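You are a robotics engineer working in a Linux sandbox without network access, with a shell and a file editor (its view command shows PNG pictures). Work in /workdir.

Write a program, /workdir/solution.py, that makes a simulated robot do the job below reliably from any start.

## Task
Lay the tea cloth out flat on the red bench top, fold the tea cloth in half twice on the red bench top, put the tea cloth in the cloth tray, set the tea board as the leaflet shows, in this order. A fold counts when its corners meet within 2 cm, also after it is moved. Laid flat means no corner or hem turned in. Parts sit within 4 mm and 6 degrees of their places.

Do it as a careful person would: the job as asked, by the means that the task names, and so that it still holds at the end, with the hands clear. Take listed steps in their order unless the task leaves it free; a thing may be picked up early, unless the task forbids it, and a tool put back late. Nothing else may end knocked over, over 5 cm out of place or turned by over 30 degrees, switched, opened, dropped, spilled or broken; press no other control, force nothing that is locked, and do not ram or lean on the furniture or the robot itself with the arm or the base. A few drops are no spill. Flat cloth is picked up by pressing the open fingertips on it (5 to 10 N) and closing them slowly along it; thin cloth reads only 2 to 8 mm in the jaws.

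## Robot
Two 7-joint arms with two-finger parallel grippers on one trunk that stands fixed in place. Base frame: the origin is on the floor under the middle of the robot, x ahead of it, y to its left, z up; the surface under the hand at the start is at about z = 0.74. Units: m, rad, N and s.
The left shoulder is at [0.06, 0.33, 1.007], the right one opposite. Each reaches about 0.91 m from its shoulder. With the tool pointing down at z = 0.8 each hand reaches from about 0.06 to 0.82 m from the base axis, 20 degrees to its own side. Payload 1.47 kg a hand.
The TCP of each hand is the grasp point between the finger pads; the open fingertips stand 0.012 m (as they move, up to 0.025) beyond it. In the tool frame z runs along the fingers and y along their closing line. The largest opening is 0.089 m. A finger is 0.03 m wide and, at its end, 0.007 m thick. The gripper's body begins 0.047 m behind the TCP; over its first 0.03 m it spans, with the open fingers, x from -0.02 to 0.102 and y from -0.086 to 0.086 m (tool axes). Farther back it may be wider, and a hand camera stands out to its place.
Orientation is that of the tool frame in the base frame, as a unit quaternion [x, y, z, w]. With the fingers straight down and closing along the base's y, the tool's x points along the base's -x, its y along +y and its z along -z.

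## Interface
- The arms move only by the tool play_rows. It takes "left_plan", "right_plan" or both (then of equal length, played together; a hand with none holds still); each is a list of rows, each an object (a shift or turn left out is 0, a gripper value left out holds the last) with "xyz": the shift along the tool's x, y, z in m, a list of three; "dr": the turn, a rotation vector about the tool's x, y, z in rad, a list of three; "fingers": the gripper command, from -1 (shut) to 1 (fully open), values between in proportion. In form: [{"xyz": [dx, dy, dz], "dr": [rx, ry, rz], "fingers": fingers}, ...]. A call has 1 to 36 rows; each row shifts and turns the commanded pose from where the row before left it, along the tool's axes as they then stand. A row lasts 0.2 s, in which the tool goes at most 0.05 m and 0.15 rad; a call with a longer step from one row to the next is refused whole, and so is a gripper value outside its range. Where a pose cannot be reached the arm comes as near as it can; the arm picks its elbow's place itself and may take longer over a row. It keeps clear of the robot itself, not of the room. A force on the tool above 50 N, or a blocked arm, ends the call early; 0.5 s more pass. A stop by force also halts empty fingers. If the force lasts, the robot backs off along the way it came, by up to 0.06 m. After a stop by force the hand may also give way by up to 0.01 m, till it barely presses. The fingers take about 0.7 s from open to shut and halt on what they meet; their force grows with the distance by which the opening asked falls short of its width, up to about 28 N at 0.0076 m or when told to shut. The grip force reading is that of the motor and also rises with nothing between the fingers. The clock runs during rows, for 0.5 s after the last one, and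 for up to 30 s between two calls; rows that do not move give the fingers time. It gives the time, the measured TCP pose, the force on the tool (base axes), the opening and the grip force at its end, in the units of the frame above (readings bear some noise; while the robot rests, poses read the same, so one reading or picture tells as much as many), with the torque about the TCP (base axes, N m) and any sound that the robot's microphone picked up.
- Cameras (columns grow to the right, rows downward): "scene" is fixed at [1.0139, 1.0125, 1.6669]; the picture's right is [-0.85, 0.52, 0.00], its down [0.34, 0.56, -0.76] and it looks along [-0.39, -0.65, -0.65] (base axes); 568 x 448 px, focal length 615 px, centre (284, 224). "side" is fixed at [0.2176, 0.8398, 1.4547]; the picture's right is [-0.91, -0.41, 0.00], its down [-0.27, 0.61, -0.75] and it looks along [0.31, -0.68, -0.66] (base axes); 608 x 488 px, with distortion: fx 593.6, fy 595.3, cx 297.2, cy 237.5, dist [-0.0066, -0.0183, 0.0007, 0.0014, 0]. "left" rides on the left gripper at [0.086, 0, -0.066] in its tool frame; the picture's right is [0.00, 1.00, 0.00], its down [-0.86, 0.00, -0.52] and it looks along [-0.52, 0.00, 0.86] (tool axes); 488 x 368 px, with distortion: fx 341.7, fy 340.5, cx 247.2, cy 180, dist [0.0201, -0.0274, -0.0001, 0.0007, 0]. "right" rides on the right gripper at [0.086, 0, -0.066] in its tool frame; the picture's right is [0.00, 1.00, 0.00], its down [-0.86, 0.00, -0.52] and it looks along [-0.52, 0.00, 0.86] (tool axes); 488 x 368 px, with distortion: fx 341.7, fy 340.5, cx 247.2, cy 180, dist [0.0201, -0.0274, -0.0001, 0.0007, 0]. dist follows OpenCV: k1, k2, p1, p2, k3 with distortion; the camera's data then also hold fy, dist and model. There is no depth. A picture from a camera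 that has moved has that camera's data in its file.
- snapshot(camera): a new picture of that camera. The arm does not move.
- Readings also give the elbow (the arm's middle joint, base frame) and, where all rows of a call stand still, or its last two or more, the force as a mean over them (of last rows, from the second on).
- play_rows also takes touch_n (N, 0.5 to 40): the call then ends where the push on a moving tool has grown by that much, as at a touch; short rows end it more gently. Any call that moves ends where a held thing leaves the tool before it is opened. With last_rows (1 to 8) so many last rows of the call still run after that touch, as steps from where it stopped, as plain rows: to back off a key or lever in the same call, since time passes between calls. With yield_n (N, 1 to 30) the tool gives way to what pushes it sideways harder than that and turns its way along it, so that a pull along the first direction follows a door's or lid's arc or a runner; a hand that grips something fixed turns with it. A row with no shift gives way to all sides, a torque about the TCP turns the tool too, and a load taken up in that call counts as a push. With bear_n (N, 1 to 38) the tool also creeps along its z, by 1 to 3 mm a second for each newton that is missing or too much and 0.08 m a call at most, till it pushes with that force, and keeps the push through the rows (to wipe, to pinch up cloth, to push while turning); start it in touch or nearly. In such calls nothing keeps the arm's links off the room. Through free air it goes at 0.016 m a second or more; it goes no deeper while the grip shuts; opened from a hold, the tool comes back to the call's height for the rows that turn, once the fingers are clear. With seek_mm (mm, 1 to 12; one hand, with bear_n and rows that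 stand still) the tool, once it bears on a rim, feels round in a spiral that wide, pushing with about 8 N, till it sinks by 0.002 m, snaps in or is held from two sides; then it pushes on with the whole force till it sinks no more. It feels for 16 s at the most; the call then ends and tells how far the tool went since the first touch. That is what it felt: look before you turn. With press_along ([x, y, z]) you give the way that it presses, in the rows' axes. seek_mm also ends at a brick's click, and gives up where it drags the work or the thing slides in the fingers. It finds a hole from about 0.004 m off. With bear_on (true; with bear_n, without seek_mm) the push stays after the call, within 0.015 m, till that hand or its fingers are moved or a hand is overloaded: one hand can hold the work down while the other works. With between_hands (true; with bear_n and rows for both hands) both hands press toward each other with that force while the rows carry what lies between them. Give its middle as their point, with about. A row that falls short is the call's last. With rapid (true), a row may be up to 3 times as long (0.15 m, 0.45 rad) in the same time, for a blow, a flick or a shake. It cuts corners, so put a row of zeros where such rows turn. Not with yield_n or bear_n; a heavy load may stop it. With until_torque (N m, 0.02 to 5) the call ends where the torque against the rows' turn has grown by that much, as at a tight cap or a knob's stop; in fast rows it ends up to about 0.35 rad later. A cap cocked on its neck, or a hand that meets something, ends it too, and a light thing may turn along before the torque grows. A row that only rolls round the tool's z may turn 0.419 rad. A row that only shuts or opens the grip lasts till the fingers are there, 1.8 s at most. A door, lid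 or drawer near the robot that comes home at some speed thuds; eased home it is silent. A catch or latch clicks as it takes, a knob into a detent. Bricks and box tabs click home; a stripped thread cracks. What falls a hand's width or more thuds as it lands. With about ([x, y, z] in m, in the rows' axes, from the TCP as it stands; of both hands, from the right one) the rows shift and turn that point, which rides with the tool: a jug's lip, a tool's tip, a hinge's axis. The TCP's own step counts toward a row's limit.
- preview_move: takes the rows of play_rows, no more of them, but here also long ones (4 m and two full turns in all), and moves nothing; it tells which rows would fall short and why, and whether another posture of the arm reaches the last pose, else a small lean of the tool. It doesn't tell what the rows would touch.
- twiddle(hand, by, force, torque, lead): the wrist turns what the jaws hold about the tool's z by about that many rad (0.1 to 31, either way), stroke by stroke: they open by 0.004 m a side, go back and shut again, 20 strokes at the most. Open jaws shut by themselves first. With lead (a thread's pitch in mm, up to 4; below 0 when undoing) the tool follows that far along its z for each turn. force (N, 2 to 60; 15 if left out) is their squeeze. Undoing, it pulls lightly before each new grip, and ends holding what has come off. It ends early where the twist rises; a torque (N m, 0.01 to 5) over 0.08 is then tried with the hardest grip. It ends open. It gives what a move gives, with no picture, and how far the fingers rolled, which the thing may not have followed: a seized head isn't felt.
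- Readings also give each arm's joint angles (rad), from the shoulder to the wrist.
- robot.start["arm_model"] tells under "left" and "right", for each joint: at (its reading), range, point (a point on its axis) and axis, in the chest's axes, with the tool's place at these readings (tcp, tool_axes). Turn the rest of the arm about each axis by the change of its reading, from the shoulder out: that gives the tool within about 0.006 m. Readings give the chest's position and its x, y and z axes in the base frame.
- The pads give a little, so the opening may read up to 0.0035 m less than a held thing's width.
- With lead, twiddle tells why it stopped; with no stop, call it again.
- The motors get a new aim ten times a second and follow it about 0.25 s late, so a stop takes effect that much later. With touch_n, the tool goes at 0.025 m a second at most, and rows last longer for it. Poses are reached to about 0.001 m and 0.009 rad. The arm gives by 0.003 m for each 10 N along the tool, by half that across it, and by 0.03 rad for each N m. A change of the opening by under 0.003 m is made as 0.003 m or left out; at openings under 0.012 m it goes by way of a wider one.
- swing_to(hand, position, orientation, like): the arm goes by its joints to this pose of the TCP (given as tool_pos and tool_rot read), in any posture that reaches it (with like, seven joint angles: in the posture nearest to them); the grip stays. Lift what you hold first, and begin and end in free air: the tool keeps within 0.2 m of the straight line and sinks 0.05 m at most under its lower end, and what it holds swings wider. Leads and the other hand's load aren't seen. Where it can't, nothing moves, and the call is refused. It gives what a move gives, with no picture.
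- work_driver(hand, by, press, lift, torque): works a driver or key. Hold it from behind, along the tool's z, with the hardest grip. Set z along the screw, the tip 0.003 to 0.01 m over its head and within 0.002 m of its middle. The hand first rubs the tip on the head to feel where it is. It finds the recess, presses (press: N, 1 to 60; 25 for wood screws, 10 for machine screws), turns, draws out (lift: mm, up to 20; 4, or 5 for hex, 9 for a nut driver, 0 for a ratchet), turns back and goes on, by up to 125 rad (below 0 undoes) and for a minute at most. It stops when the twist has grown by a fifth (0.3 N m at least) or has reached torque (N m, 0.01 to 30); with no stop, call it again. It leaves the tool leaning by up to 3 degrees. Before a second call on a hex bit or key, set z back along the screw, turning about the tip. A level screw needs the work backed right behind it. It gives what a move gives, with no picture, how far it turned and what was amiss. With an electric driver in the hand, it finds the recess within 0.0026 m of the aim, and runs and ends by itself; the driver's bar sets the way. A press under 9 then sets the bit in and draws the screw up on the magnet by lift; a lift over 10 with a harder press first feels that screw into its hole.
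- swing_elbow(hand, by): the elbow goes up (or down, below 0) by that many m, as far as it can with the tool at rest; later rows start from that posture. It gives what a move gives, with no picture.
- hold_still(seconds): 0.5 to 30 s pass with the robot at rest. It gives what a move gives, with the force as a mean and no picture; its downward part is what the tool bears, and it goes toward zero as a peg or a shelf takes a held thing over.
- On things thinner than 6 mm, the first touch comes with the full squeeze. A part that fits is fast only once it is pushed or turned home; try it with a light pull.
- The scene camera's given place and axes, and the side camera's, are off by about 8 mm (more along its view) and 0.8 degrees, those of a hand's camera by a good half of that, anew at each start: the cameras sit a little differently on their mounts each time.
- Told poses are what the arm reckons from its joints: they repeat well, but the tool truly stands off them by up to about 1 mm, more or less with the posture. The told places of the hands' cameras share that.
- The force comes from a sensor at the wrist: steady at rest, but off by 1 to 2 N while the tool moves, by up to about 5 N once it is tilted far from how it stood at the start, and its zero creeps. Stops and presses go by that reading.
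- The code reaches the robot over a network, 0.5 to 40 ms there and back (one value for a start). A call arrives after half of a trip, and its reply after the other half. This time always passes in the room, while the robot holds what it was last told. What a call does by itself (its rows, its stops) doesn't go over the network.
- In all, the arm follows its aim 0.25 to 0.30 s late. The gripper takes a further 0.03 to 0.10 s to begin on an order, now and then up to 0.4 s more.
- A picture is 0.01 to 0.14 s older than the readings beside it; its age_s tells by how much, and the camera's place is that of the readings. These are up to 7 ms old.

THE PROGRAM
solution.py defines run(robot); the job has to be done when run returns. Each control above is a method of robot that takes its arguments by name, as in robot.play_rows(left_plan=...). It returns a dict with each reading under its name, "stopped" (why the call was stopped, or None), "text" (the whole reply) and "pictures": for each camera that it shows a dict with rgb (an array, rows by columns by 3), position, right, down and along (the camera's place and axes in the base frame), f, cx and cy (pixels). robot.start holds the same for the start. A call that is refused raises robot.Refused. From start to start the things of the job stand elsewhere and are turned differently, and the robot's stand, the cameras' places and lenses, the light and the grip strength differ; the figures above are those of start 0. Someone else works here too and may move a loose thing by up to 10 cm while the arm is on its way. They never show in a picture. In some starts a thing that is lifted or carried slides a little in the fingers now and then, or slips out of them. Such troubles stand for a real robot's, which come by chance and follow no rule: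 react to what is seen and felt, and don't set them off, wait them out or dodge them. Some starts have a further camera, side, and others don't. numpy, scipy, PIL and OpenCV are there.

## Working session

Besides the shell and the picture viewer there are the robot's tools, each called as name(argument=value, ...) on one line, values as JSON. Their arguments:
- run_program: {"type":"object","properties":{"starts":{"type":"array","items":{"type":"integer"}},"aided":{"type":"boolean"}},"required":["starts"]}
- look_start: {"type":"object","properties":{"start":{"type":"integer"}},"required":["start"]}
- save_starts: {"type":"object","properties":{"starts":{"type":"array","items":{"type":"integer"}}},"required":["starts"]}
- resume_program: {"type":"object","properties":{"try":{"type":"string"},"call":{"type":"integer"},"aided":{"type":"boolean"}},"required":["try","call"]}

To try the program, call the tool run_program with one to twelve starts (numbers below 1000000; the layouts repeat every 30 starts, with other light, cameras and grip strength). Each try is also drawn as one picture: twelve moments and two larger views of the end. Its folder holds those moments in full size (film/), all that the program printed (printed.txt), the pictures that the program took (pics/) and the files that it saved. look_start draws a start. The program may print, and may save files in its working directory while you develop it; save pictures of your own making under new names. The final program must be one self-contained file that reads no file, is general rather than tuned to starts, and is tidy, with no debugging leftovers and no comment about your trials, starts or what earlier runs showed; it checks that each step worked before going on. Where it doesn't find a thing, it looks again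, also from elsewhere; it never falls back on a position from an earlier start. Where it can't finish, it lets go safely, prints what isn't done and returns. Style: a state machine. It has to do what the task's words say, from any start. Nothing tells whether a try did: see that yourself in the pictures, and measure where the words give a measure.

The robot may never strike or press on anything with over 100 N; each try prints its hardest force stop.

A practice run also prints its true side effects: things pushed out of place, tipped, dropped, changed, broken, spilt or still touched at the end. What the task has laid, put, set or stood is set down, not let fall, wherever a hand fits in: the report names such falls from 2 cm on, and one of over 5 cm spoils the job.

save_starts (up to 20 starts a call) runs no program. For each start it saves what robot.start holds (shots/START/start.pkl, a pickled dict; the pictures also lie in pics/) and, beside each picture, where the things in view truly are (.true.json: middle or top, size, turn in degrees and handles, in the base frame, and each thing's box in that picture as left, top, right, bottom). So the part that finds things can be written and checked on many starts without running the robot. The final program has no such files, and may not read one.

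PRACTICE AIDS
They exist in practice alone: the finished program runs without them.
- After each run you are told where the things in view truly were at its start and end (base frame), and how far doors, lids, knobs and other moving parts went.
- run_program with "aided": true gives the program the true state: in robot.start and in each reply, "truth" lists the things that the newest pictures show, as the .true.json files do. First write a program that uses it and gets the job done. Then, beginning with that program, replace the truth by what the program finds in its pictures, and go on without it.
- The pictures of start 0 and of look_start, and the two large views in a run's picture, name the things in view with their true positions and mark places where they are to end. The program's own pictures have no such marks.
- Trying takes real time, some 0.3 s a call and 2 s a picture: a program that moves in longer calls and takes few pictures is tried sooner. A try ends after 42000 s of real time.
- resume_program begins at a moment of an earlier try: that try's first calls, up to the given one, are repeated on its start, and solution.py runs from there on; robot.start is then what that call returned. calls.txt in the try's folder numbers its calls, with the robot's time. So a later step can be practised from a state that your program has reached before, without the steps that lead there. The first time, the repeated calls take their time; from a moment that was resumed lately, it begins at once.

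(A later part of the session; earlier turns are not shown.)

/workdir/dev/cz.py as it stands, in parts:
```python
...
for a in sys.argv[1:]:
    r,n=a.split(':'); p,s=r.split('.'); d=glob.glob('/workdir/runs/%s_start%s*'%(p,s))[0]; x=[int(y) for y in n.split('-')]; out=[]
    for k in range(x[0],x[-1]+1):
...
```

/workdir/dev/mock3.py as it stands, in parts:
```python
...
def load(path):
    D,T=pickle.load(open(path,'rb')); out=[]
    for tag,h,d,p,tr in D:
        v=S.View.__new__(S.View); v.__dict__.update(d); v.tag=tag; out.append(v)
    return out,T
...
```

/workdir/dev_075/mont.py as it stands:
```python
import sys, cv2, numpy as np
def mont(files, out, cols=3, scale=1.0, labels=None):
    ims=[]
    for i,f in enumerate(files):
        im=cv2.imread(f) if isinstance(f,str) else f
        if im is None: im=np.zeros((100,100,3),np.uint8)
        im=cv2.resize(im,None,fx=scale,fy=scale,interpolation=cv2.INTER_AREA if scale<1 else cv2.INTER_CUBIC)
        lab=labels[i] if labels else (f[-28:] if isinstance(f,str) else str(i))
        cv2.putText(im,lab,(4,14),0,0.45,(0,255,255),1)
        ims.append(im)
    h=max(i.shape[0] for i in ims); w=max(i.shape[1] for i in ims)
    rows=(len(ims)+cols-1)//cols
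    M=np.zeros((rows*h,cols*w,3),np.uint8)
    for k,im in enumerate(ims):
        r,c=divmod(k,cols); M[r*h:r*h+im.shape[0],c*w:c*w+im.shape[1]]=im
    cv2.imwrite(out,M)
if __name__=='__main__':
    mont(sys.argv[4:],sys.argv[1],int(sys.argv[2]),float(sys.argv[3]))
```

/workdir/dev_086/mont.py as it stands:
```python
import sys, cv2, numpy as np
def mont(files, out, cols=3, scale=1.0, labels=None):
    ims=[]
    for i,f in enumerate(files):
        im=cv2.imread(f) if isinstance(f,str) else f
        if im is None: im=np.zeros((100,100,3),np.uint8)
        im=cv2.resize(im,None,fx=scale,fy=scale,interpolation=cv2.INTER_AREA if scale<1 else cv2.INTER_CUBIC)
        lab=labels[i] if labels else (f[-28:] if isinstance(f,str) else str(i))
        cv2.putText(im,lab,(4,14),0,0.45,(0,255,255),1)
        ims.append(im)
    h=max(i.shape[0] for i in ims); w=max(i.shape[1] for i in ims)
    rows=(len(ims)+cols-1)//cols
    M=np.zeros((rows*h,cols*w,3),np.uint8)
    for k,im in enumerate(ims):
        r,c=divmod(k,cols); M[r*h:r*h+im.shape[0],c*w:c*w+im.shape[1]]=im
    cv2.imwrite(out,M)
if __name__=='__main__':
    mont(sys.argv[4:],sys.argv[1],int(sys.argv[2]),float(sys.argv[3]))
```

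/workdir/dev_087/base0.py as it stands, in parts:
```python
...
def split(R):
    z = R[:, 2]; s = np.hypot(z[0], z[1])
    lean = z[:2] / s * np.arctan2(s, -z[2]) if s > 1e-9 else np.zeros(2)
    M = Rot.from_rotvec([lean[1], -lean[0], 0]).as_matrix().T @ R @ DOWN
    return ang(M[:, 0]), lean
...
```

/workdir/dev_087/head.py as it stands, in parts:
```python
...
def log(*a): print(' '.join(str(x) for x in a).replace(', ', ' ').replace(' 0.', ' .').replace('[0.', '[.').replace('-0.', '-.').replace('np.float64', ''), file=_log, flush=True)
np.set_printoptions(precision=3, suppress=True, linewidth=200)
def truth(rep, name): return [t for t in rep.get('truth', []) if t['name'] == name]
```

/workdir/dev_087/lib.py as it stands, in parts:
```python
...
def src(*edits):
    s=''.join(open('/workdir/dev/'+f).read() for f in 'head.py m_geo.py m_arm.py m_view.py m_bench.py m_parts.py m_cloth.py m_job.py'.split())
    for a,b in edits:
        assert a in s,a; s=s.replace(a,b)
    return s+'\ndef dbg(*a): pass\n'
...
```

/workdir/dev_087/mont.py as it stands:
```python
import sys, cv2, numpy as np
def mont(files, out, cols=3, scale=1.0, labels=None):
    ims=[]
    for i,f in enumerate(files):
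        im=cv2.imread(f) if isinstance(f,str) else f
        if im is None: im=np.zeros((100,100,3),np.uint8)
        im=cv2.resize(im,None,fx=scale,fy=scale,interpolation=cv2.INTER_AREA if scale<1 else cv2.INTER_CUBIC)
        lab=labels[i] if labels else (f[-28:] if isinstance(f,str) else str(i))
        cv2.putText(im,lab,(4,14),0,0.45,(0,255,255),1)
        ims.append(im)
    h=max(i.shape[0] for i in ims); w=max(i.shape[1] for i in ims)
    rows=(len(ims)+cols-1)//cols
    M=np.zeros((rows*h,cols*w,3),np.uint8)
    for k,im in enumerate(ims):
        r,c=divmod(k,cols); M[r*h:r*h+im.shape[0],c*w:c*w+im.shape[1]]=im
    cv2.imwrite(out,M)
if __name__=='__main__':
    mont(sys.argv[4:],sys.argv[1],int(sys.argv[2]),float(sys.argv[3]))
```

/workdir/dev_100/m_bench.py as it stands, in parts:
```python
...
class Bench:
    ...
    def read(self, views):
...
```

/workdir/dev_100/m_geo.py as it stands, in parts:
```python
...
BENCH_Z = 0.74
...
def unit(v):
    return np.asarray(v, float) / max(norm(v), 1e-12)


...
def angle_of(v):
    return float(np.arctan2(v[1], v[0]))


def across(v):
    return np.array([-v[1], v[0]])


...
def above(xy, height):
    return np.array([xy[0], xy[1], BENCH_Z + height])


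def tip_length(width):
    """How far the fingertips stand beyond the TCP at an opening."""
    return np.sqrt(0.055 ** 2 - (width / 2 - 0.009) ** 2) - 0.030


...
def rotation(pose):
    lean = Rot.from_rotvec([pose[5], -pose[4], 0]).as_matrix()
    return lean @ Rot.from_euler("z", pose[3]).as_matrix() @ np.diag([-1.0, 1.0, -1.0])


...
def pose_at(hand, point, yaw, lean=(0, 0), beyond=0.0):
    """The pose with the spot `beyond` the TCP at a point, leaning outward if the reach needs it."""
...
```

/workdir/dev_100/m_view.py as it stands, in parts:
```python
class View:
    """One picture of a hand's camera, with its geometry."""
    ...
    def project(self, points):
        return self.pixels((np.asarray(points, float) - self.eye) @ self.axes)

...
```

```bash
cd /workdir; cat dev/head.py dev/m_geo.py dev/m_arm.py
```

```text
import numpy as np, cv2, json, pickle, os, sys
from collections import Counter, namedtuple
from contextlib import contextmanager, suppress
from itertools import chain, permutations, product
from scipy import ndimage, optimize, spatial
from scipy.spatial.transform import Rotation as Rot
START = int(os.getcwd().split('start')[-1].split('_')[0]) if 'start' in os.getcwd() else 0
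_log = open('log.txt', 'a') if 'runs' in os.getcwd() else sys.stdout
def log(*a): print(' '.join(str(x) for x in a).replace(', ', ' ').replace(' 0.', ' .').replace('[0.', '[.').replace('-0.', '-.').replace('np.float64', ''), file=_log, flush=True)
np.set_printoptions(precision=3, suppress=True, linewidth=200)
def truth(rep, name): return [t for t in rep.get('truth', []) if t['name'] == name]
PI = np.pi
HANDS = ("left", "right")
OTHER = {"left": "right", "right": "left"}
SIDE = {"left": 1.0, "right": -1.0}
SHOULDER = {"left": np.array([0.06, 0.33, 1.007]), "right": np.array([0.06, -0.33, 1.007])}
BENCH_Z = 0.74
OPEN = 0.089
UPPER_ARM, FOREARM = 0.298, 0.351
CAMERA_AT = np.array([0.086, 0.0, -0.066])
CAMERA_AXES = np.array([[0, 1, 0], [-0.855, 0, -0.518], [-0.518, 0, 0.855]]).T
CAMERA_TILT = 0.545
HAND_BALLS = np.array([  # x, y, z in the tool frame and radius
    [0, 0, 0.005, 0.022], [0, 0.03, -0.055, 0.04], [0, -0.03, -0.055, 0.04], [0, 0, -0.11, 0.058],
    [-0.03, 0, -0.11, 0.035], [0.088, 0, -0.072, 0.03], [0, 0, -0.18, 0.05], [0, 0, -0.25, 0.06]])


class Trouble(Exception):
    """A step did not come out as it should."""


def wrap(angle):
    return (angle + PI) % (2 * PI) - PI


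def norm(v):
    return np.linalg.norm(v, axis=-1)


def unit(v):
    return np.asarray(v, float) / max(norm(v), 1e-12)


def heading(angle):
    return np.array([np.cos(angle), np.sin(angle)])


def angle_of(v):
    return float(np.arctan2(v[1], v[0]))


def across(v):
    return np.array([-v[1], v[0]])


def turned(v, angle):
    return np.asarray(v, float) @ np.array([heading(angle), across(heading(angle))])


def above(xy, height):
    return np.array([xy[0], xy[1], BENCH_Z + height])


def tip_length(width):
    """How far the fingertips stand beyond the TCP at an opening."""
    return np.sqrt(0.055 ** 2 - (width / 2 - 0.009) ** 2) - 0.030


def finger_command(width):
    return float(np.clip(2 * width / OPEN - 1, -1, 1))


# A pose is [x, y, z, yaw, lean x, lean y]. The hand's camera looks along the yaw, the
# jaws close across it, and the lean is the way in which the fingers tip from straight down.

def rotation(pose):
    lean = Rot.from_rotvec([pose[5], -pose[4], 0]).as_matrix()
    return lean @ Rot.from_euler("z", pose[3]).as_matrix() @ np.diag([-1.0, 1.0, -1.0])


def easy_yaw(hand, point):
    """The yaw at which the last joint stands in the middle of its range."""
    return angle_of(point[:2] - SHOULDER[hand][:2]) + PI


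def twist(hand, point, yaw):
    return wrap(yaw - easy_yaw(hand, point))


def flange_of(hand, pose):
    """Where the last joint is, seen from the shoulder."""
    return pose[:3] - 0.2467 * rotation(pose)[:, 2] - SHOULDER[hand]


def wrist_distance(hand, pose):
    z, flange = rotation(pose)[:, 2], flange_of(hand, pose)
    return norm(flange - 0.076 * unit(flange - z * (flange @ z)))


def reach(hand, xy):
    return norm(np.asarray(xy)[..., :2] - SHOULDER[hand][:2])


def pose_at(hand, point, yaw, lean=(0, 0), beyond=0.0):
    """The pose with the spot `beyond` the TCP at a point, leaning outward if the reach needs it."""
    point = np.asarray(point, float)
    outward = unit(point[:2] - SHOULDER[hand][:2])
    for extra in np.arange(0, 0.9, 0.01):
        pose = np.r_[point, yaw, np.add(lean, extra * outward)]
        pose[:3] -= beyond * rotation(pose)[:, 2]
        if wrist_distance(hand, pose) < 0.636:
            break
    return pose


def view_pose(target, distance, yaw, tilt=CAMERA_TILT, hand=None):
    """The pose that aims a hand's camera at a target. The full tilt looks straight down; with
    the hand named, it looks as much aslant as keeps the wrist in reach and away from the shoulder."""
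    outward = unit(target[:2] - SHOULDER[hand][:2]) if hand else 0
    for extra in sorted(np.arange(-0.6, 0.9, 0.02), key=abs):
        pose = np.r_[0, 0, 0, yaw, extra * outward - tilt * heading(yaw)]
        pose[:3] = target - rotation(pose) @ (CAMERA_AT + distance * CAMERA_AXES[:, 2])
        if not hand or wrist_distance(hand, pose) < 0.63 and norm(flange_of(hand, pose)[:2]) > 0.28:
            break
    return pose


def hand_shape(width):
    """Balls that cover the hand at an opening: x, y, z in the tool frame and radius."""
    finger = [(x, y, z, radius) for x in (-0.01, 0, 0.01)
              for y, z, radius in ((0.0035, tip_length(width) - 0.004, 0.005), (0.005, 0.003, 0.006), (0.009, -0.018, 0.009))]
    finger += [(0, 0.018, -0.042, 0.017), (0, 0.02, -0.065, 0.022)]
    return np.array([(x, side * (width / 2 + y), z, radius) for x, y, z, radius in finger for side in (-1, 1)]
                    + [(0, 0, -0.085, 0.038), (0.05, 0, -0.073, 0.025), (0.085, 0, -0.073, 0.026), (0, 0, -0.13, 0.06), (0, 0, -0.2, 0.06)])


def placed(poses, shape):
    return np.array([pose[:3] + shape[:, :3] @ rotation(pose).T for pose in poses])


def arm_balls(hand, pose, elbow=None):
    """The centres and radii of balls that cover an arm. An elbow that isn't given points upward."""
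    R, shoulder = rotation(pose), SHOULDER[hand]
    centres = pose[:3] + HAND_BALLS[:, :3] @ R.T
    inward = unit(shoulder - centres[-1])
    wrist = centres[-1] + 0.076 * unit(inward - R[:, 2] * (inward @ R[:, 2]))
    if elbow is None:
        way, length = unit(wrist - shoulder), norm(wrist - shoulder)
        along = np.clip((UPPER_ARM ** 2 - FOREARM ** 2 + length ** 2) / (2 * length), -UPPER_ARM, UPPER_ARM)
        elbow = shoulder + along * way + np.sqrt(UPPER_ARM ** 2 - along ** 2) * unit([0, 0, 1] - way * way[2])
    links = np.vstack([np.linspace(wrist, elbow, 7), np.linspace(elbow, shoulder, 5)[1:]])
    return np.vstack([centres, links]), np.r_[HAND_BALLS[:, 3], np.full(len(links), 0.062)]


def arm_gap(poses):
    """The room between the two arms."""
    (a, ra), (b, rb) = (arm_balls(hand, poses[hand]) for hand in HANDS)
    return (norm(a[:, None] - b[None]) - ra[:, None] - rb[None]).min()
HOME = {"left": np.array([0.44, 0.45, 1.1, PI, 0, 0]), "right": np.array([0.5, -0.27, 1.1, PI, 0, 0])}


class Arms:
    """Moves both arms through lists of poses and keeps the last readings."""

    def __init__(self, robot):
        self.robot = robot
        self.last = robot.start
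        self.mounts = {hand: np.zeros(6) for hand in HANDS}
        self.rest = {"left": pose_at("left", [0.42, 0.58, 1.08], PI), "right": pose_at("right", [0.5, -0.35, 1.08], PI)}

    def pose(self, hand):
        R = Rot.from_quat(self.last[hand + "_tool_rot"]).as_matrix()
        lean = unit(R[:2, 2]) * np.arctan2(norm(R[:2, 2]), -R[2, 2])
        level = Rot.from_rotvec([lean[1], -lean[0], 0]).as_matrix().T @ R
        return np.r_[self.last[hand + "_tool_pos"], angle_of(-level[:, 0]), lean]

    def width(self, hand):
        return self.last[hand + "_width"]

    def tip(self, hand):
        pose = self.pose(hand)
        return pose[:3] + tip_length(self.width(hand)) * rotation(pose)[:, 2]

    def call(self, control, **arguments):
        try:
            self.last = control(**arguments)
        except self.robot.Refused as refusal:
            raise Trouble("a call was refused: %s" % refusal) from None
        return self.last["stopped"]

    def play(self, plans, **options):
        return self.call(self.robot.play_rows, **{hand + "_plan": rows for hand, rows in plans.items()}, **options)

    def rows(self, ways, step, turn):
        tracks = {}
        for hand, way in ways.items():
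            track = np.vstack([self.pose(hand), way])
            track[:, 3] = [easy_yaw(hand, p) + twist(hand, p, p[3]) for p in track]
            tracks[hand] = track
        legs = np.diff(np.array(list(tracks.values())), axis=1)
        counts = np.ceil(np.maximum(norm(legs[..., :3]) / step, norm(legs[..., 3:]) / turn).max(0) + 1e-6).astype(int)
        plans = {}
        for hand, track in tracks.items():
            poses = np.vstack([track[:1]] + [np.linspace(track[i], track[i + 1], n + 1)[1:] for i, n in enumerate(counts)])
            turns = [rotation(p) for p in poses]
            plans[hand] = [{"xyz": (turns[i].T @ (poses[i + 1, :3] - poses[i, :3])).tolist(),
                            "dr": Rot.from_matrix(turns[i].T @ turns[i + 1]).as_rotvec().tolist()}
                           for i in range(len(poses) - 1)]
        return plans

    def move(self, ways, step=0.045, turn=0.13, width=None, **options):
        """Takes each hand through its poses. Returns why it stopped if options allow a stop."""
        ways = {hand: np.array([pose_at(hand, p[:3], p[3], p[4:]) for p in np.atleast_2d(way)]) for hand, way in ways.items()}
        if step <= 0.005:
            self.wait(0.5)
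        plans = self.rows(ways, step, turn)
        if width is not None:
            for rows in plans.values():
                rows[0]["fingers"] = finger_command(width)
        for first in range(0, len(next(iter(plans.values()))), 36):
            stopped = self.play({hand: rows[first:first + 36] for hand, rows in plans.items()}, **options)
            if stopped and options:
                return stopped
            if stopped:
                raise Trouble("a move was stopped: " + str(stopped))
        for hand, way in ways.items():
            if norm(self.pose(hand)[:3] - way[-1, :3]) > 0.015:
                log("SHORT", hand, way[-1], self.pose(hand), self.last[hand + "_joint angles"])
                raise Trouble("the %s hand fell short" % hand)
        return None

    def shift(self, hands, by, **options):
        return self.move({hand: self.pose(hand) + np.r_[by, 0, 0, 0] for hand in hands}, **options)

    def nudge(self, steps, **options):
        """Shifts each hand by its steps from where it was last told to be, as while it presses on something."""
        return self.play({hand: [{"xyz": (rotation(self.pose(hand)).T @ step).tolist()} for step in own]
                          for hand, own in steps.items()}, **options)

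    def grip(self, hands, width):
        self.play({hand: [{"fingers": finger_command(width)}] for hand in hands})

    def wait(self, seconds):
        self.call(self.robot.hold_still, seconds=seconds)

    def swing(self, hand, pose):
        """Goes to a pose by the joints, into the posture with the elbow up and the wrist untwisted."""
        bearing = easy_yaw(hand, pose) - PI
        like = [-SIDE[hand] * bearing, -0.3, 0, 2.0, 0, 1.4, 0]
        self.call(self.robot.swing_to, hand=hand, position=pose[:3].tolist(), like=like,
                  orientation=Rot.from_matrix(rotation(pose)).as_quat().tolist())

    def askew(self, hand):
        """Whether an elbow has wandered aside."""
        return abs(self.last[hand + "_joint angles"][2]) > 0.5 or self.last[hand + "_elbow"][2] < SHOULDER[hand][2] + 0.2

    def halfway(self, hand):
        """A pose on the way to the place of rest that keeps the wrist away from the shoulder."""
        pose = self.pose(hand)
        middle = (pose + self.rest[hand]) / 2
        middle[:2] += unit(middle[:2] - SHOULDER[hand][:2]) * max(0.44 - reach(hand, middle), 0)
        middle[3] = easy_yaw(hand, middle) + (twist(hand, pose, pose[3]) + twist(hand, self.rest[hand], PI)) / 2
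        return middle

    def park(self, hands):
        """Takes hands that are in free air to their places of rest, and brings back their elbows.
        The right elbow comes back first, as a wall may stand on its side."""
        ways = {hand: [self.halfway(hand), self.rest[hand]] for hand in hands
                if norm(self.pose(hand)[:3] - self.rest[hand][:3]) > 0.01 and not (hand == "right" and self.askew(hand))}
        if ways:
            self.move(ways)
        for hand in filter(self.askew, hands):
            dbg(log, "straighten", hand, np.array(self.last[hand + "_joint angles"][:3]), self.pose(hand)[:3])
            if hand == "right" and arm_gap({hand: HOME[hand], "left": self.pose("left")}) > 0.1:
                self.swing(hand, HOME[hand])
                self.move({hand: self.rest[hand]})
            else:
                self.swing(hand, self.rest[hand])

    def untangle(self):
        """Frees arms that have run into each other or to the end of a joint."""
        for hand in 2 * HANDS:
            with suppress(Trouble):
                self.shift([hand], [0, 0, 0.05], step=0.02, rapid=False)
            with suppress(Trouble):
                self.shift([hand], 0.1 * unit(HOME[hand][:3] - self.pose(hand)[:3]), step=0.02, rapid=False)
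        for hand in 2 * HANDS:
            with suppress(Trouble):
                self.swing(hand, HOME[hand])

    def view(self, hand, settle=0.5):
        self.wait(settle)
        self.shot = self.robot.snapshot(camera=hand)
        view = View(self.shot["pictures"][hand], self.width(hand), self.mounts[hand])
        view.hide(*arm_balls(OTHER[hand], self.pose(OTHER[hand]), np.array(self.last[OTHER[hand] + "_elbow"])))
        return view
```

```bash
cd /workdir; for s in 311 319 327 328 323 324 325 326; do echo == $s; grep -A22 '^> fold' runs/100_start$s/log.txt | grep -E 'fold|raised|side|ridge|chord|held|loose|max2d' | cut -c1-190 | head -16; done; cat dev/m_view.py | sed -n 1,70p
```

```text
== 311
> fold call 391 t 715.4 wall 1113
   held | l [.537 .034 .745] w0.0025 | r [ .546 -.237  .747] w0.0025 
  o12 sides [148 300 150 290] area .508 cuts [2 4 9 3] dent 13 true (0.52 array([  5 293  11 295]) array([297 291]))
loose [[ .36  -.203]
   ridge | l [ .47  -.116  .765] w0.0025 
raised max2d 297 max3d 297 [[-10 148 6] [7 -145 10] [9 -148 1] [-7 146 1]] top .828
   side | r [ .445 -.17   .761] w0.0029 
  o14 sides [147 278 148 275] area .466 cuts [2 8 9 2] dent 22 true (0.47 array([  6 276  10 283]) array([284 274]))
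loose [[ .377 -.205]
chord .063 depth .032 length .289
held max2d 10 max3d 19 [[1 3 4] [-1 2 4] [-4 -6 17] [4 0 1]] top .783
  o15 sides [155 147 144 151] area .260 cuts [ 6  2  1 12] dent 1 true (0.27 array([ 4  8  9 14]) array([13 11]))
      max2d 13 max3d 14 [[3 3 2] [-5 2 3] [-5 -6 7] [6 0 1]] top .764
  o16 sides [155 147 144 152] area .260 cuts [ 6  2  0 11] dent 2 true (0.27 array([ 4  8  9 14]) array([13 11]))
      max2d 13 max3d 14 [[3 3 2] [-5 2 3] [-5 -6 7] [6 0 1]] top .764
== 319
> fold call 439 t 848.4 wall 2025
   held | l [.511 .056 .746] w0.0023 | r [ .512 -.217  .747] w0.0023 
  o18 sides [147 301 150 293] area .509 cuts [3 3 7 7] dent 10 true (0.5 array([298   4 297   7]) array([300 295]))
loose [[ .356 -.231]
   ridge | l [ .465 -.145  .765] w0.0023 
raised max2d 300 max3d 300 [[-16 149 2] [-13 147 1] [12 -150 1] [17 -146 5]] top .828
   side | r [ .44  -.198  .762] w0.0023 
  o20 sides [148 281 146 288] area .475 cuts [ 3 20  0  5] dent 29 true (0.47 array([279   2 284  11]) array([286 277]))
loose [[ .371 -.239]
chord .065 depth .039 length .297
held max2d 17 max3d 25 [[-3 5 3] [-1 2 1] [-3 -10 23] [7 4 23]] top .805
  o21 sides [149 152 145 150] area .259 cuts [8 2 2 4] dent 1 true (0.27 array([14  5 17 14]) array([17 16]))
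      max2d 14 max3d 17 [[-2 3 3] [0 -1 1] [-3 -7 17] [4 5 15]] top .77
  o22 sides [149 153 145 150] area .260 cuts [9 2 3 4] dent 1 true (0.27 array([14  5 17 14]) array([17 16]))
      max2d 14 max3d 17 [[-2 3 3] [0 -1 1] [-3 -7 17] [4 5 15]] top .77
== 327
> fold call 395 t 783.5 wall 1286
   held | l [.43  .163 .748] w0.0026 | r [ .429 -.11   .747] w0.0026 
  o13 sides [149 299 148 295] area .512 cuts [5 3 6 6] dent 13 true (0.51 array([297   3 296   3]) array([298 295]))
loose [[ .326 -.166]
   ridge | l [ .435 -.081  .766] w0.0026 
raised max2d 299 max3d 299 [[-10 150 1] [-11 147 3] [9 -149 2] [11 -148 1]] top .829
   side | r [ .41  -.133  .762] w0.0026 
  o15 sides [146 260 149 276] area .459 cuts [ 6 13 25  4] dent 11 true (0.46 array([264   4 254   7]) array([257 261]))
loose [[ .336 -.145]
chord .070 depth .010 length .267
held max2d 13 max3d 21 [[1 5 1] [1 3 3] [0 -1 20] [-1 -8 17]] top .77
  o16 sides [147 148 146 146] area .252 cuts [4 3 5 2] dent 1 true (0.27 array([14  3  4  9]) array([ 6 11]))
      max2d 13 max3d 14 [[2 4 1] [2 2 3] [-1 1 5] [-2 -8 7]] top .756
  o17 sides [147 147 146 146] area .252 cuts [4 3 5 2] dent 1 true (0.27 array([14  3  4  9]) array([ 6 11]))
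      max2d 13 max3d 14 [[2 4 1] [2 2 3] [-1 1 5] [-2 -8 7]] top .756
== 328
> fold call 357 t 634.5 wall 962
   held | l [.475 .137 .747] w0.0024 | r [ .477 -.137  .747] w0.0024 
  o8 sides [148 299 151 290] area .509 cuts [3 5 9 2] dent 14 true (0.51 array([  9 293   4 298]) array([296 295]))
loose [[ .34  -.143]
   ridge | l [ .449 -.057  .765] w0.0024 
raised max2d 297 max3d 297 [[-9 147 9] [8 -146 3] [7 -149 1] [-6 148 1]] top .828
   side | r [ .425 -.111  .762] w0.0024 
  o10 sides [147 267 147 270] area .461 cuts [ 4 20 18  1] dent 15 true (0.46 array([  8 270   9 278]) array([276 272]))
loose [[ .351 -.14 ]
chord .068 depth .027 length .282
held max2d 9 max3d 12 [[0 1 6] [1 2 7] [-3 -5 8] [3 2 1]] top .77
  o11 sides [150 148 148 143] area .253 cuts [9 4 0 6] dent 2 true (0.26 array([ 4  1  8 11]) array([8 4]))
      max2d 10 max3d 11 [[0 2 3] [0 2 4] [-3 -5 6] [3 3 1]] top .76
  o12 sides [149 148 148 143] area .253 cuts [8 4 1 6] dent 2 true (0.26 array([ 4  1  8 11]) array([8 4]))
      max2d 10 max3d 11 [[0 2 3] [0 2 4] [-3 -5 6] [3 3 1]] top .76
== 323
> fold call 275 t 501.2 wall 805
   held | l [.464 .101 .748] w0.0025 | r [ .485 -.167  .747] w0.0025 
  o7 sides [148 298 149 296] area .511 cuts [1 5 9 2] dent 15 true (0.52 array([  7 292   5 295]) array([297 290]))
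loose [[ .341 -.197]
   ridge | l [ .45  -.112  .766] w0.0021 
raised max2d 298 max3d 299 [[-8 148 7] [6 -145 2] [9 -150 1] [-6 146 1]] top .828
   side | r [ .425 -.164  .762] w0.0021 
  o9 sides [147 269 147 279] area .465 cuts [ 1 20 12  1] dent 19 true (0.46 array([  7 270  11 274]) array([276 268]))
loose [[ .354 -.189]
chord .066 depth .022 length .279
held max2d 49 max3d 49 [[-9 11 7] [29 -20 3] [-13 0 13] [-7 10 1]] top .777
  o10 sides [151 148 150 143] area .255 cuts [4 3 1 8] dent 4 true (0.27 array([ 6 50 48 14]) array([13 48]))
      max2d 50 max3d 50 [[-9 12 7] [29 -21 4] [-14 0 5] [-7 11 1]] top .768
  o11 sides [151 148 150 143] area .255 cuts [4 4 0 7] dent 3 true (0.27 array([ 6 50 48 14]) array([13 48]))
      max2d 50 max3d 50 [[-9 12 7] [29 -21 4] [-14 0 5] [-7 11 1]] top .768
== 324
> fold call 557 t 1134.7 wall 2084
   held | l [.534 .183 .747] w0.0022 | r [ .515 -.086  .749] w0.0022 
  o24 sides [299 150 290 149] area .510 cuts [5 8 2 5] dent 9 true (0.5 array([291   2 294   4]) array([295 290]))
loose [[ .338 -.089]
   ridge | l [ .448 -.004  .765] w0.0019 
raised max2d 295 max3d 295 [[6 -147 3] [8 -146 1] [-6 148 1] [-8 145 1]] top .827
   side | r [ .422 -.056  .762] w0.003 
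  o26 sides [276 151 291 147] area .481 cuts [11  0  2  5] dent 25 true (0.48 array([257  28 279   4]) array([261 275]))
loose [[ .343 -.067]
chord .075 depth .010 length .266
held max2d 47 max3d 47 [[1 15 7] [10 -31 9] [-5 11 1] [-7 7 1]] top .797
  o27 sides [148 151 147 146] area .255 cuts [8 4 4 3] dent 1 true (0.26 array([12 32 29  4]) array([ 9 26]))
      max2d 32 max3d 32 [[3 12 6] [3 -20 10] [-2 7 1] [-4 3 1]] top .77
  o28 sides [148 150 147 147] area .255 cuts [7 4 4 3] dent 1 true (0.26 array([12 32 29  4]) array([ 9 26]))
      max2d 32 max3d 32 [[3 12 6] [3 -20 10] [-2 7 1] [-4 3 1]] top .77
== 325
> fold call 324 t 576.1 wall 865
   held | l [.461 .067 .747] w0.0024 | r [ .507 -.197  .747] w0.0024 
  o8 sides [149 301 149 293] area .514 cuts [2 7 9 1] dent 14 true (0.51 array([  9 292   5 293]) array([295 290]))
loose [[ .341 -.14 ]
   ridge | l [ .45  -.054  .765] w0.0024 
raised max2d 297 max3d 298 [[-8 148 9] [4 -145 3] [8 -149 1] [-5 146 1]] top .829
   side | r [ .425 -.108  .761] w0.0021 
raised max2d 296 max3d 296 [[-13 147 9] [9 -144 4] [14 -148 1] [-10 145 1]] top .827
   side | r [ .424 -.097  .762] w0.0 
raised max2d 294 max3d 294 [[-16 146 9] [11 -143 3] [17 -147 1] [-13 144 1]] top .827
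   side | r [ .425 -.089  .758] w0.0 
TROUBLE the short side was not taken whole [ .446 -.037  .813] [ .424 -.177  .774] call 367
  o12 sides [157 202 131 193] area .293 cuts [19 20 12 25] dent 34 true (0.29 array([ 17 139  14 132]) array([137 132]))
== 326
> fold call 308 t 583.2 wall 864
   held | l [ .477 -.003  .746] w0.0025 | r [ .491 -.274  .747] w0.0025 
  o8 sides [148 300 150 288] area .508 cuts [4 3 9 3] dent 10 true (0.5 array([  7 291   6 296]) array([297 290]))
loose [[ .343 -.241]
   ridge | l [ .451 -.154  .765] w0.0025 
raised max2d 298 max3d 298 [[-11 147 7] [7 -144 4] [8 -150 2] [-6 147 1]] top .828
   side | r [ .427 -.207  .762] w0.0012 
raised max2d 297 max3d 297 [[-14 146 7] [11 -144 4] [13 -150 1] [-9 146 1]] top .827
   side | r [ .425 -.197  .761] w0.0003 
raised max2d 295 max3d 295 [[-17 145 7] [13 -142 3] [16 -148 1] [-12 145 1]] top .826
   side | r [ .426 -.189  .757] w0.0015 
TROUBLE the short side was not taken whole [ .448 -.137  .814] [ .428 -.277  .774] call 351
  o12 sides [183 181 143 179] area .305 cuts [18  6  5 20] dent 28 true (0.29 array([ 45 128  28  75]) array([117  83]))
  o13 sides [197 195 150 172] area .325 cuts [28 -4  9 11] dent 19 true (0.33 array([ 45 146  29  97]) array([140 101]))
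class View:
    """One picture of a hand's camera, with its geometry."""

    def __init__(self, picture, width, mount=np.zeros(6)):
        self.rgb = picture["rgb"]
        self.told = np.array(picture["position"], float), np.array([picture["right"], picture["down"], picture["along"]], float).T
        self.seat(mount)
        self.K = np.array([[picture["f"], 0, picture["cx"]], [0, picture.get("fy", picture["f"]), picture["cy"]], [0, 0, 1.0]])
        self.dist = np.array(picture.get("dist", np.zeros(5)), float)
        self.clear = np.full(self.rgb.shape[:2], 255, np.uint8)
        end = tip_length(width) + 0.003
        for side in (-1, 1):
            box = [[x, side * (width / 2 + y), z] for x in (-0.018, 0.018)
                   for y, z in ((-0.003, end), (0.011, end), (-0.003, -0.05), (0.034, -0.05))]
            outline = self.pixels((np.array(box) - CAMERA_AT) @ CAMERA_AXES)
            cv2.fillConvexPoly(self.clear, cv2.convexHull(outline.astype(np.int32)), 0)

    def tints(self):
        """Green over red, blue over green, and brightness, as logarithms less those of the bench."""
        level = np.log(cv2.GaussianBlur(self.rgb.astype(np.float32), (0, 0), 0.8) + 6)
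        layers = level[..., 1] - level[..., 0], level[..., 2] - level[..., 1], level.mean(-1)
        seen = self.clear > 0
        bench = seen & (layers[0] < np.percentile(layers[0][seen], 10) + 0.15)
        return np.dstack([layer - np.median(layer[bench]) for layer in layers])

    def seat(self, mount):
        """Corrects the told place of the camera by a shift and a turn in its own axes."""
        eye, axes = self.told
        self.eye, self.axes = eye + axes @ mount[:3], axes @ Rot.from_rotvec(mount[3:]).as_matrix()
        return self

    def hide(self, centres, radii):
        """Marks what lies behind these balls as not shown."""
        seen = (centres - self.eye) @ self.axes
        for spot, pixel, radius in zip(seen, self.pixels(seen), radii):
            if spot[2] > 0.03 and norm(spot[:2]) < 1.1 * spot[2] + radius:
                size = self.K[0, 0] * radius * norm(spot) / spot[2] ** 2
                cv2.circle(self.clear, tuple(int(v) for v in pixel), int(size), 0, -1)

    def pixels(self, seen):
        depth = np.maximum(seen[..., 2], 1e-3)
        x, y = seen[..., 0] / depth, seen[..., 1] / depth
        r = np.minimum(x * x + y * y, 1.2)
        k1, k2, p1, p2, k3 = self.dist
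        gain = 1 + r * (k1 + r * (k2 + r * k3))
        u = x * gain + 2 * p1 * x * y + p2 * (r + 2 * x * x)
        v = y * gain + p1 * (r + 2 * y * y) + 2 * p2 * x * y
        return np.stack([self.K[0, 0] * u + self.K[0, 2], self.K[1, 1] * v + self.K[1, 2]], -1)

    def project(self, points):
        return self.pixels((np.asarray(points, float) - self.eye) @ self.axes)

    def ground(self, pixels, z):
        """Where the rays through the pixels meet the level z."""
        pixels = np.asarray(pixels, float)
        flat = cv2.undistortPoints(pixels.reshape(-1, 1, 2), self.K, self.dist).reshape(-1, 2)
        rays = np.c_[flat, np.ones(len(flat))] @ self.axes.T
        return (self.eye + rays * ((z - self.eye[2]) / rays[:, 2])[:, None]).reshape(pixels.shape[:-1] + (3,))

    def plan(self, grid, z, image=None):
        """The picture drawn onto a level grid, and which cells it shows."""
        pixels = self.project(np.dstack([grid.points(), np.full(grid.shape, z)])).astype(np.float32)
        return (cv2.remap(self.rgb if image is None else image, pixels, None, cv2.INTER_LINEAR),
                cv2.remap(self.clear, pixels, None, cv2.INTER_NEAREST) > 0)


class Grid:
    """Square cells over a part of the bench; rows run along x and columns along y."""

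    def __init__(self, low, high, cell):
```

```bash
cd /workdir; cat dev/pics.sh; ls runs/100_start326/ | head -80 | tr '\n' ' '; ls runs/100_start326/pics | tr '\n' ' ' | tail -c 600; sed -n 325,340p runs/100_start326/calls.txt | cut -c1-160
```

```text
#!/bin/bash
# pics.sh cols scale RUN:first-last ... : montage of o*.png
cd /workdir; python3 - "$@" <<'Q'
import sys,glob,os,numpy as np; sys.path.insert(0,'/workdir/dev'); from mont import mont
cols=int(sys.argv[1]); F=[];L=[]
for a in sys.argv[3:]:
    r,n=a.split(':'); p,s=r.split('.'); d=glob.glob('runs/%s_start%s*'%(p,s))[0]; N=[]
    for x in n.split(','):
        x=[int(y) for y in x.split('-')]; N+=range(x[0],x[-1]+1)
    for k in N:
        f=d+'/o%02d.png'%k
        if os.path.exists(f): F.append(f); L.append('%s o%d'%(s,k))
mont(F,'view/a.png',cols,float(sys.argv[2]),L)
Q
calls.txt film film.png log.txt o01.png o02.png o03.png o04.png o05.png o06.png o07.png o08.png o09.png o10.png o11.png o12.png o13.png o14.png o15.png o16.png o17.png o18.png o19.png o20.png o21.png o22.png o23.png o24.png o25.png o26.png o27.png o28.png o29.png o30.png o31.png o32.png o33.png o34.png o35.png pics printed.txt sight01.pkl sight02.pkl sight03.pkl sight04.pkl sight05.pkl sight06.pkl sight07.pkl sight08.pkl sight12.pkl sight13.pkl sight14.pkl sight15.pkl sight16.pkl sight17.pkl sight18.pkl sight19.pkl sight20.pkl sight21.pkl sight22.pkl sight23.pkl sight24.pkl sight25.pkl sight26.pkl sight27.pkl sight28.pkl sight29.pkl sight30.pkl sight31.pkl sight32.pkl sight33.pkl sight34.pkl sight35.pkl solution.py state0.0.pkl state1005.0.pkl state101.8.pkl state1042.3.pkl state1060.7.pkl state1116.3.pkl t.png 638_left.json 638_left.png 641_left.json 641_left.png 644_left.json 644_left.png 647_left.json 647_left.png 653_left.json 653_left.png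 671_left.json 671_left.png 677_left.json 677_left.png 683_left.json 683_left.png 701_left.json 701_left.png 713_left.json 713_left.png 726_left.json 726_left.png 740_left.json 740_left.png 757_left.json 757_left.png 773_left.json 773_left.png 788_left.json 788_left.png 804_left.json 804_left.png 825_left.json 825_left.png 837_left.json 837_left.png 863_left.json 863_left.png 875_left.json 875_left.png 888_left.json 888_left.png 916_left.json 916_left.png 325 620.5 s play_rows
326 622.3 s play_rows
327 623.4 s play_rows
328 624.4 s play_rows
329 629.3 s play_rows
330 630.4 s play_rows
331 631.4 s play_rows
332 632.4 s hold_still
333 632.4 s snapshot
334 634.7 s play_rows
335 635.8 s play_rows
336 637.0 s play_rows
337 639.5 s play_rows
338 640.2 s play_rows
339 641.2 s hold_still
340 641.2 s snapshot
```

```bash
cd /workdir; dev/pics.sh 4 1 100.311:13-13 100.319:19-19 100.327:14-14 100.328:9-9 100.323:8-8 100.324:25-25 100.325:9-10 100.326:9-11
```

```text
(no output)
```

View /workdir/view/a.png

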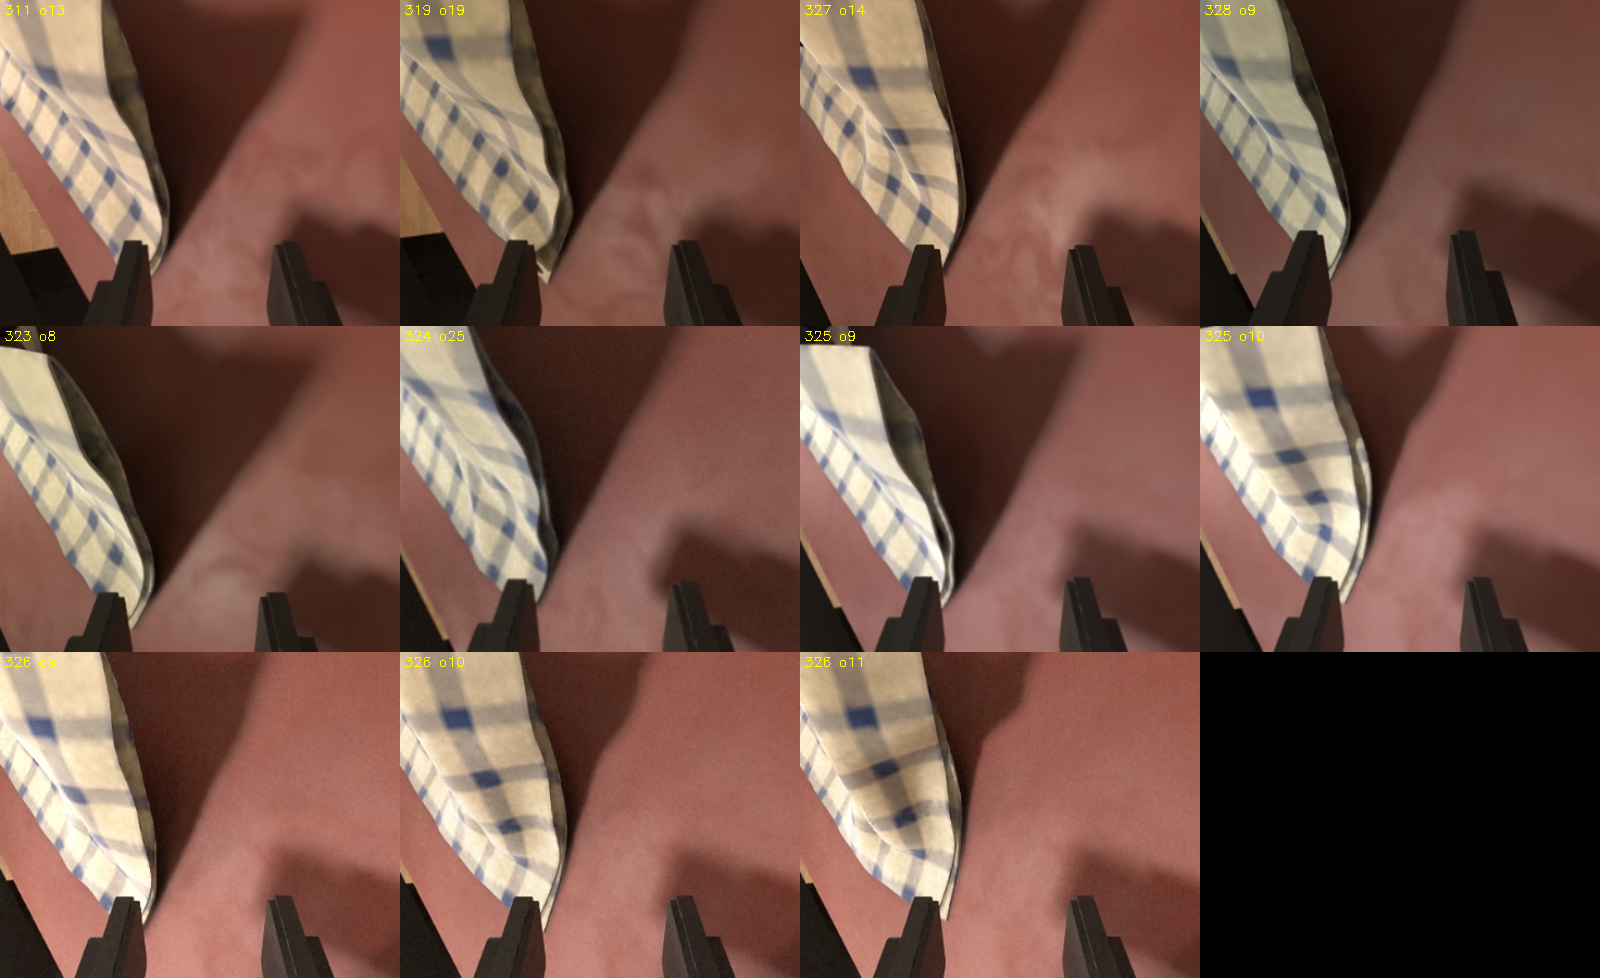

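```bash
cd /workdir; cat dev/lib.py; cat > dev/edge.py <<'Q'
import sys,glob,re,json,numpy as np,cv2
sys.path.insert(0,'/workdir/dev')
from lib import *
exec(src())
from mont import mont
out=[];L=[]
for arg in sys.argv[1:]:
    d=glob.glob('/workdir/runs/%s_start%s*'%tuple(arg.split('.')))[0]; T=open(d+'/log.txt').read()
    i=T.index('> fold'); n0=int(T[i:].split()[3]); m=re.search(r'loose (\[\[.*?\]\])',T[i:],re.S)
    C=np.array([float(x) for x in re.findall(r'-?\.\d+|-?\d+\.\d*',m.group(1))]).reshape(2,2)
    along=unit(C[1]-C[0]); back=-across(along)
    F=[f for f in sorted(glob.glob(d+'/pics/*_right.json')) if n0<int(f.split('/')[-1][:3])<n0+45]
    for f in F:
        j=json.load(open(f)); j['rgb']=cv2.imread(f[:-4]+'png')[...,::-1]; v=View(j,.04)
        b,h=np.meshgrid(np.arange(-.02,.16,.0004),np.arange(.1,-.01,-.0004))
        P=np.dstack([C[0][0]+.005*along[0]+b*back[0],C[0][1]+.005*along[1]+b*back[1],BENCH_Z+h])
        im=cv2.remap(v.rgb,v.project(P).astype(np.float32),None,cv2.INTER_LINEAR)[...,::-1].copy()
        px=lambda b,h:(int((b+.02)/.0004),int((.1-h)/.0004))
        cv2.line(im,px(-.02,0),px(.16,0),(255,255,255),1)
        pose=pose_at('right',above(C[0]+.084*back,.022),angle_of(-back)+.55,.8*along,tip_length(.04)); R=rotation(pose)
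        for s in(-1,1):
            Q=np.array([pose[:3]+R@[x,s*y,tip_length(.04)] for x,y in((-.012,.02),(.012,.02),(.012,.027),(-.012,.027))])
            cv2.polylines(im,[np.array([px((q[:2]-C[0])@back,q[2]-BENCH_Z) for q in Q])],True,(0,255,0),1)
            if not out: print([( round((q[:2]-C[0])@along,3),round((q[:2]-C[0])@back,3),round(q[2]-BENCH_Z,3)) for q in Q])
        if not out: print('eye',(v.eye[:2]-C[0])@along,(v.eye[:2]-C[0])@back,v.eye[2]-BENCH_Z, 'axes',np.round([[*(np.array([along,back])@R[:2,k]),R[2,k]] for k in range(3)],2))
        cv2.imwrite('/tmp/e%d.png'%len(out),im); out.append('/tmp/e%d.png'%len(out)); L.append(arg)
mont(out,'/workdir/view/a.png',4,.9,L)
Q
python3 dev/edge.py 100.311 100.319 100.327 100.328 100.323 100.324 100.325 100.326
```

```text
import sys,json,glob,pickle,cv2,numpy as np
sys.path.insert(0,'/workdir/dev'); from mont import mont
def src(*edits):
    s=''.join(open('/workdir/dev/'+f).read() for f in 'head.py m_geo.py m_arm.py m_view.py m_bench.py m_parts.py m_cloth.py m_job.py'.split())
    for a,b in edits:
        assert a in s,a; s=s.replace(a,b)
    return s+'\ndef dbg(*a): pass\n'
def pic(f):
    d=json.load(open(f[:-4]+'.json')); d['rgb']=cv2.imread(f)[...,::-1].copy(); return dTraceback (most recent call last):
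  File "/workdir/dev/edge.py", line 27, in <module>
    mont(out,'/workdir/view/a.png',4,.9,L)
    ~~~~^^^^^^^^^^^^^^^^^^^^^^^^^^^^^^^^^^
  File "/workdir/dev/mont.py", line 11, in mont
    h=max(i.shape[0] for i in ims); w=max(i.shape[1] for i in ims)
ValueError: max() iterable argument is empty
```

View /workdir/view/a.png

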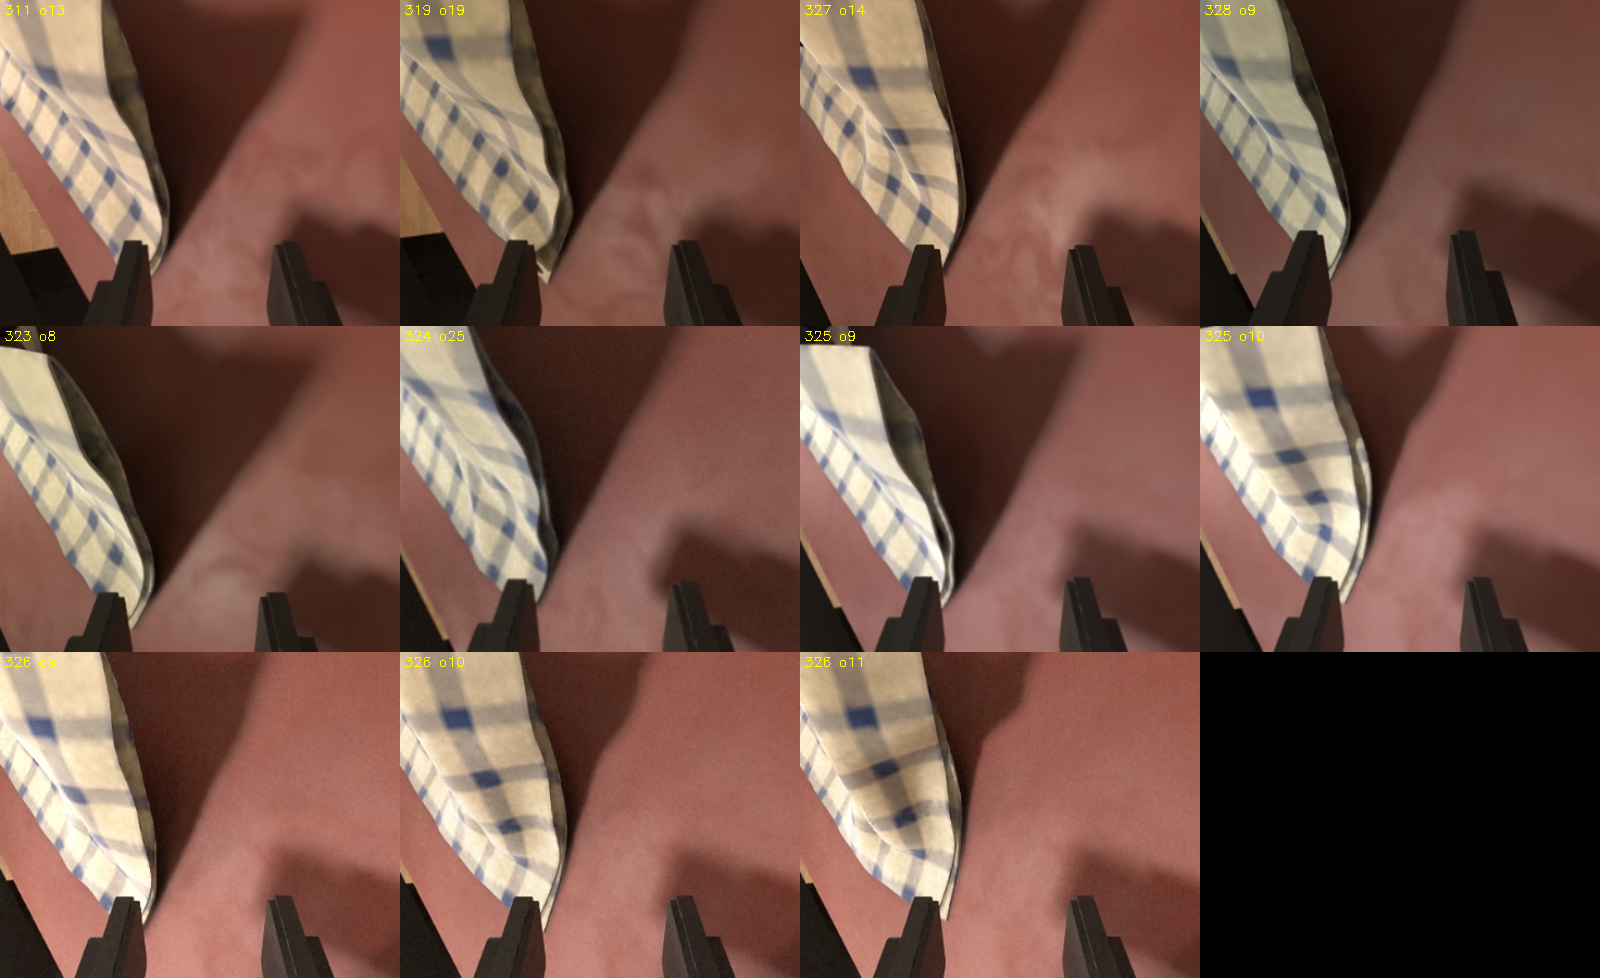

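```bash
cd /workdir; ls runs/100_start326/pics | grep right.json | tr '\n' ' '; ls runs/100_start311/pics | grep right.json | tr '\n' ' '; ls runs/100_start326/pics | grep -E '^3[0-9][0-9]' | tr '\n' ' '; grep -c . runs/100_start326/calls.txt; awk '$4=="snapshot"{n++; if($1>300&&$1<360)print $1,n}' runs/100_start326/calls.txt
```

```text
000_right.json 008_right.json 014_right.json 020_right.json 026_right.json 031_right.json 037_right.json 041_right.json 044_right.json 075_right.json 095_right.json 114_right.json 155_right.json 195_right.json 380_right.json 387_right.json 394_right.json 504_right.json 507_right.json 510_right.json 513_right.json 516_right.json 519_right.json 522_right.json 564_right.json 567_right.json 570_right.json 573_right.json 576_right.json 579_right.json 582_right.json 585_right.json 594_right.json 597_right.json 600_right.json 603_right.json 606_right.json 609_right.json 612_right.json 615_right.json 618_right.json 000_right.json 008_right.json 014_right.json 020_right.json 025_right.json 031_right.json 037_right.json 148_right.json 189_right.json 224_right.json 229_right.json 235_right.json 240_right.json 245_right.json 250_right.json 467_right.json 514_right.json 519_right.json 524_right.json 529_right.json 534_right.json 539_right.json 551_right.json 713_right.json 325_left.json 325_left.png 352_left.json 352_left.png 369_left.json 369_left.png 380_right.json 380_right.png 387_right.json 387_right.png 394_right.json 394_right.png 852
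307 35
323 36
333 37
340 38
347 39
```

```bash
cd /workdir; python3 - <<'Q'
s=open('dev/edge.py').read()
s=s.replace("""    F=[f for f in sorted(glob.glob(d+'/pics/*_right.json')) if n0<int(f.split('/')[-1][:3])<n0+45]""","""    F=[f for n,f in shots_of(d) if n0<n<n0+45 and 'right' in f]""")
open('dev/edge.py','w').write(s)
open('dev/lib.py','a').write('''def shots_of(d):
    N=[int(l.split()[0]) for l in open(d+'/calls.txt') if l.split()[-1]=='snapshot']
    F=sorted((f for f in glob.glob(d+'/pics/*.json') if not f.split('/')[-1].startswith('000') and 'true' not in f),key=lambda f:int(f.split('/')[-1].split('_')[0]))
    return list(zip(N[::-1],F[::-1]))[::-1]
''')
Q
python3 dev/edge.py 100.311 100.319 100.327 100.328 100.323 100.324 100.325 100.326
```

```text
[(np.float64(0.008), np.float64(0.063), np.float64(0.03)), (np.float64(0.016), np.float64(0.084), np.float64(0.039)), (np.float64(0.02), np.float64(0.08), np.float64(0.043)), (np.float64(0.012), np.float64(0.06), np.float64(0.034))]
[(np.float64(-0.016), np.float64(0.084), np.float64(0.005)), (np.float64(-0.008), np.float64(0.105), np.float64(0.014)), (np.float64(-0.012), np.float64(0.108), np.float64(0.01)), (np.float64(-0.02), np.float64(0.088), np.float64(0.001))]
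eye -0.07185090561665793 0.15792608195629407 0.13539999999999996 axes [[ 0.36  0.85  0.37]
 [-0.59  0.52 -0.61]
 [ 0.72  0.   -0.7 ]]
```

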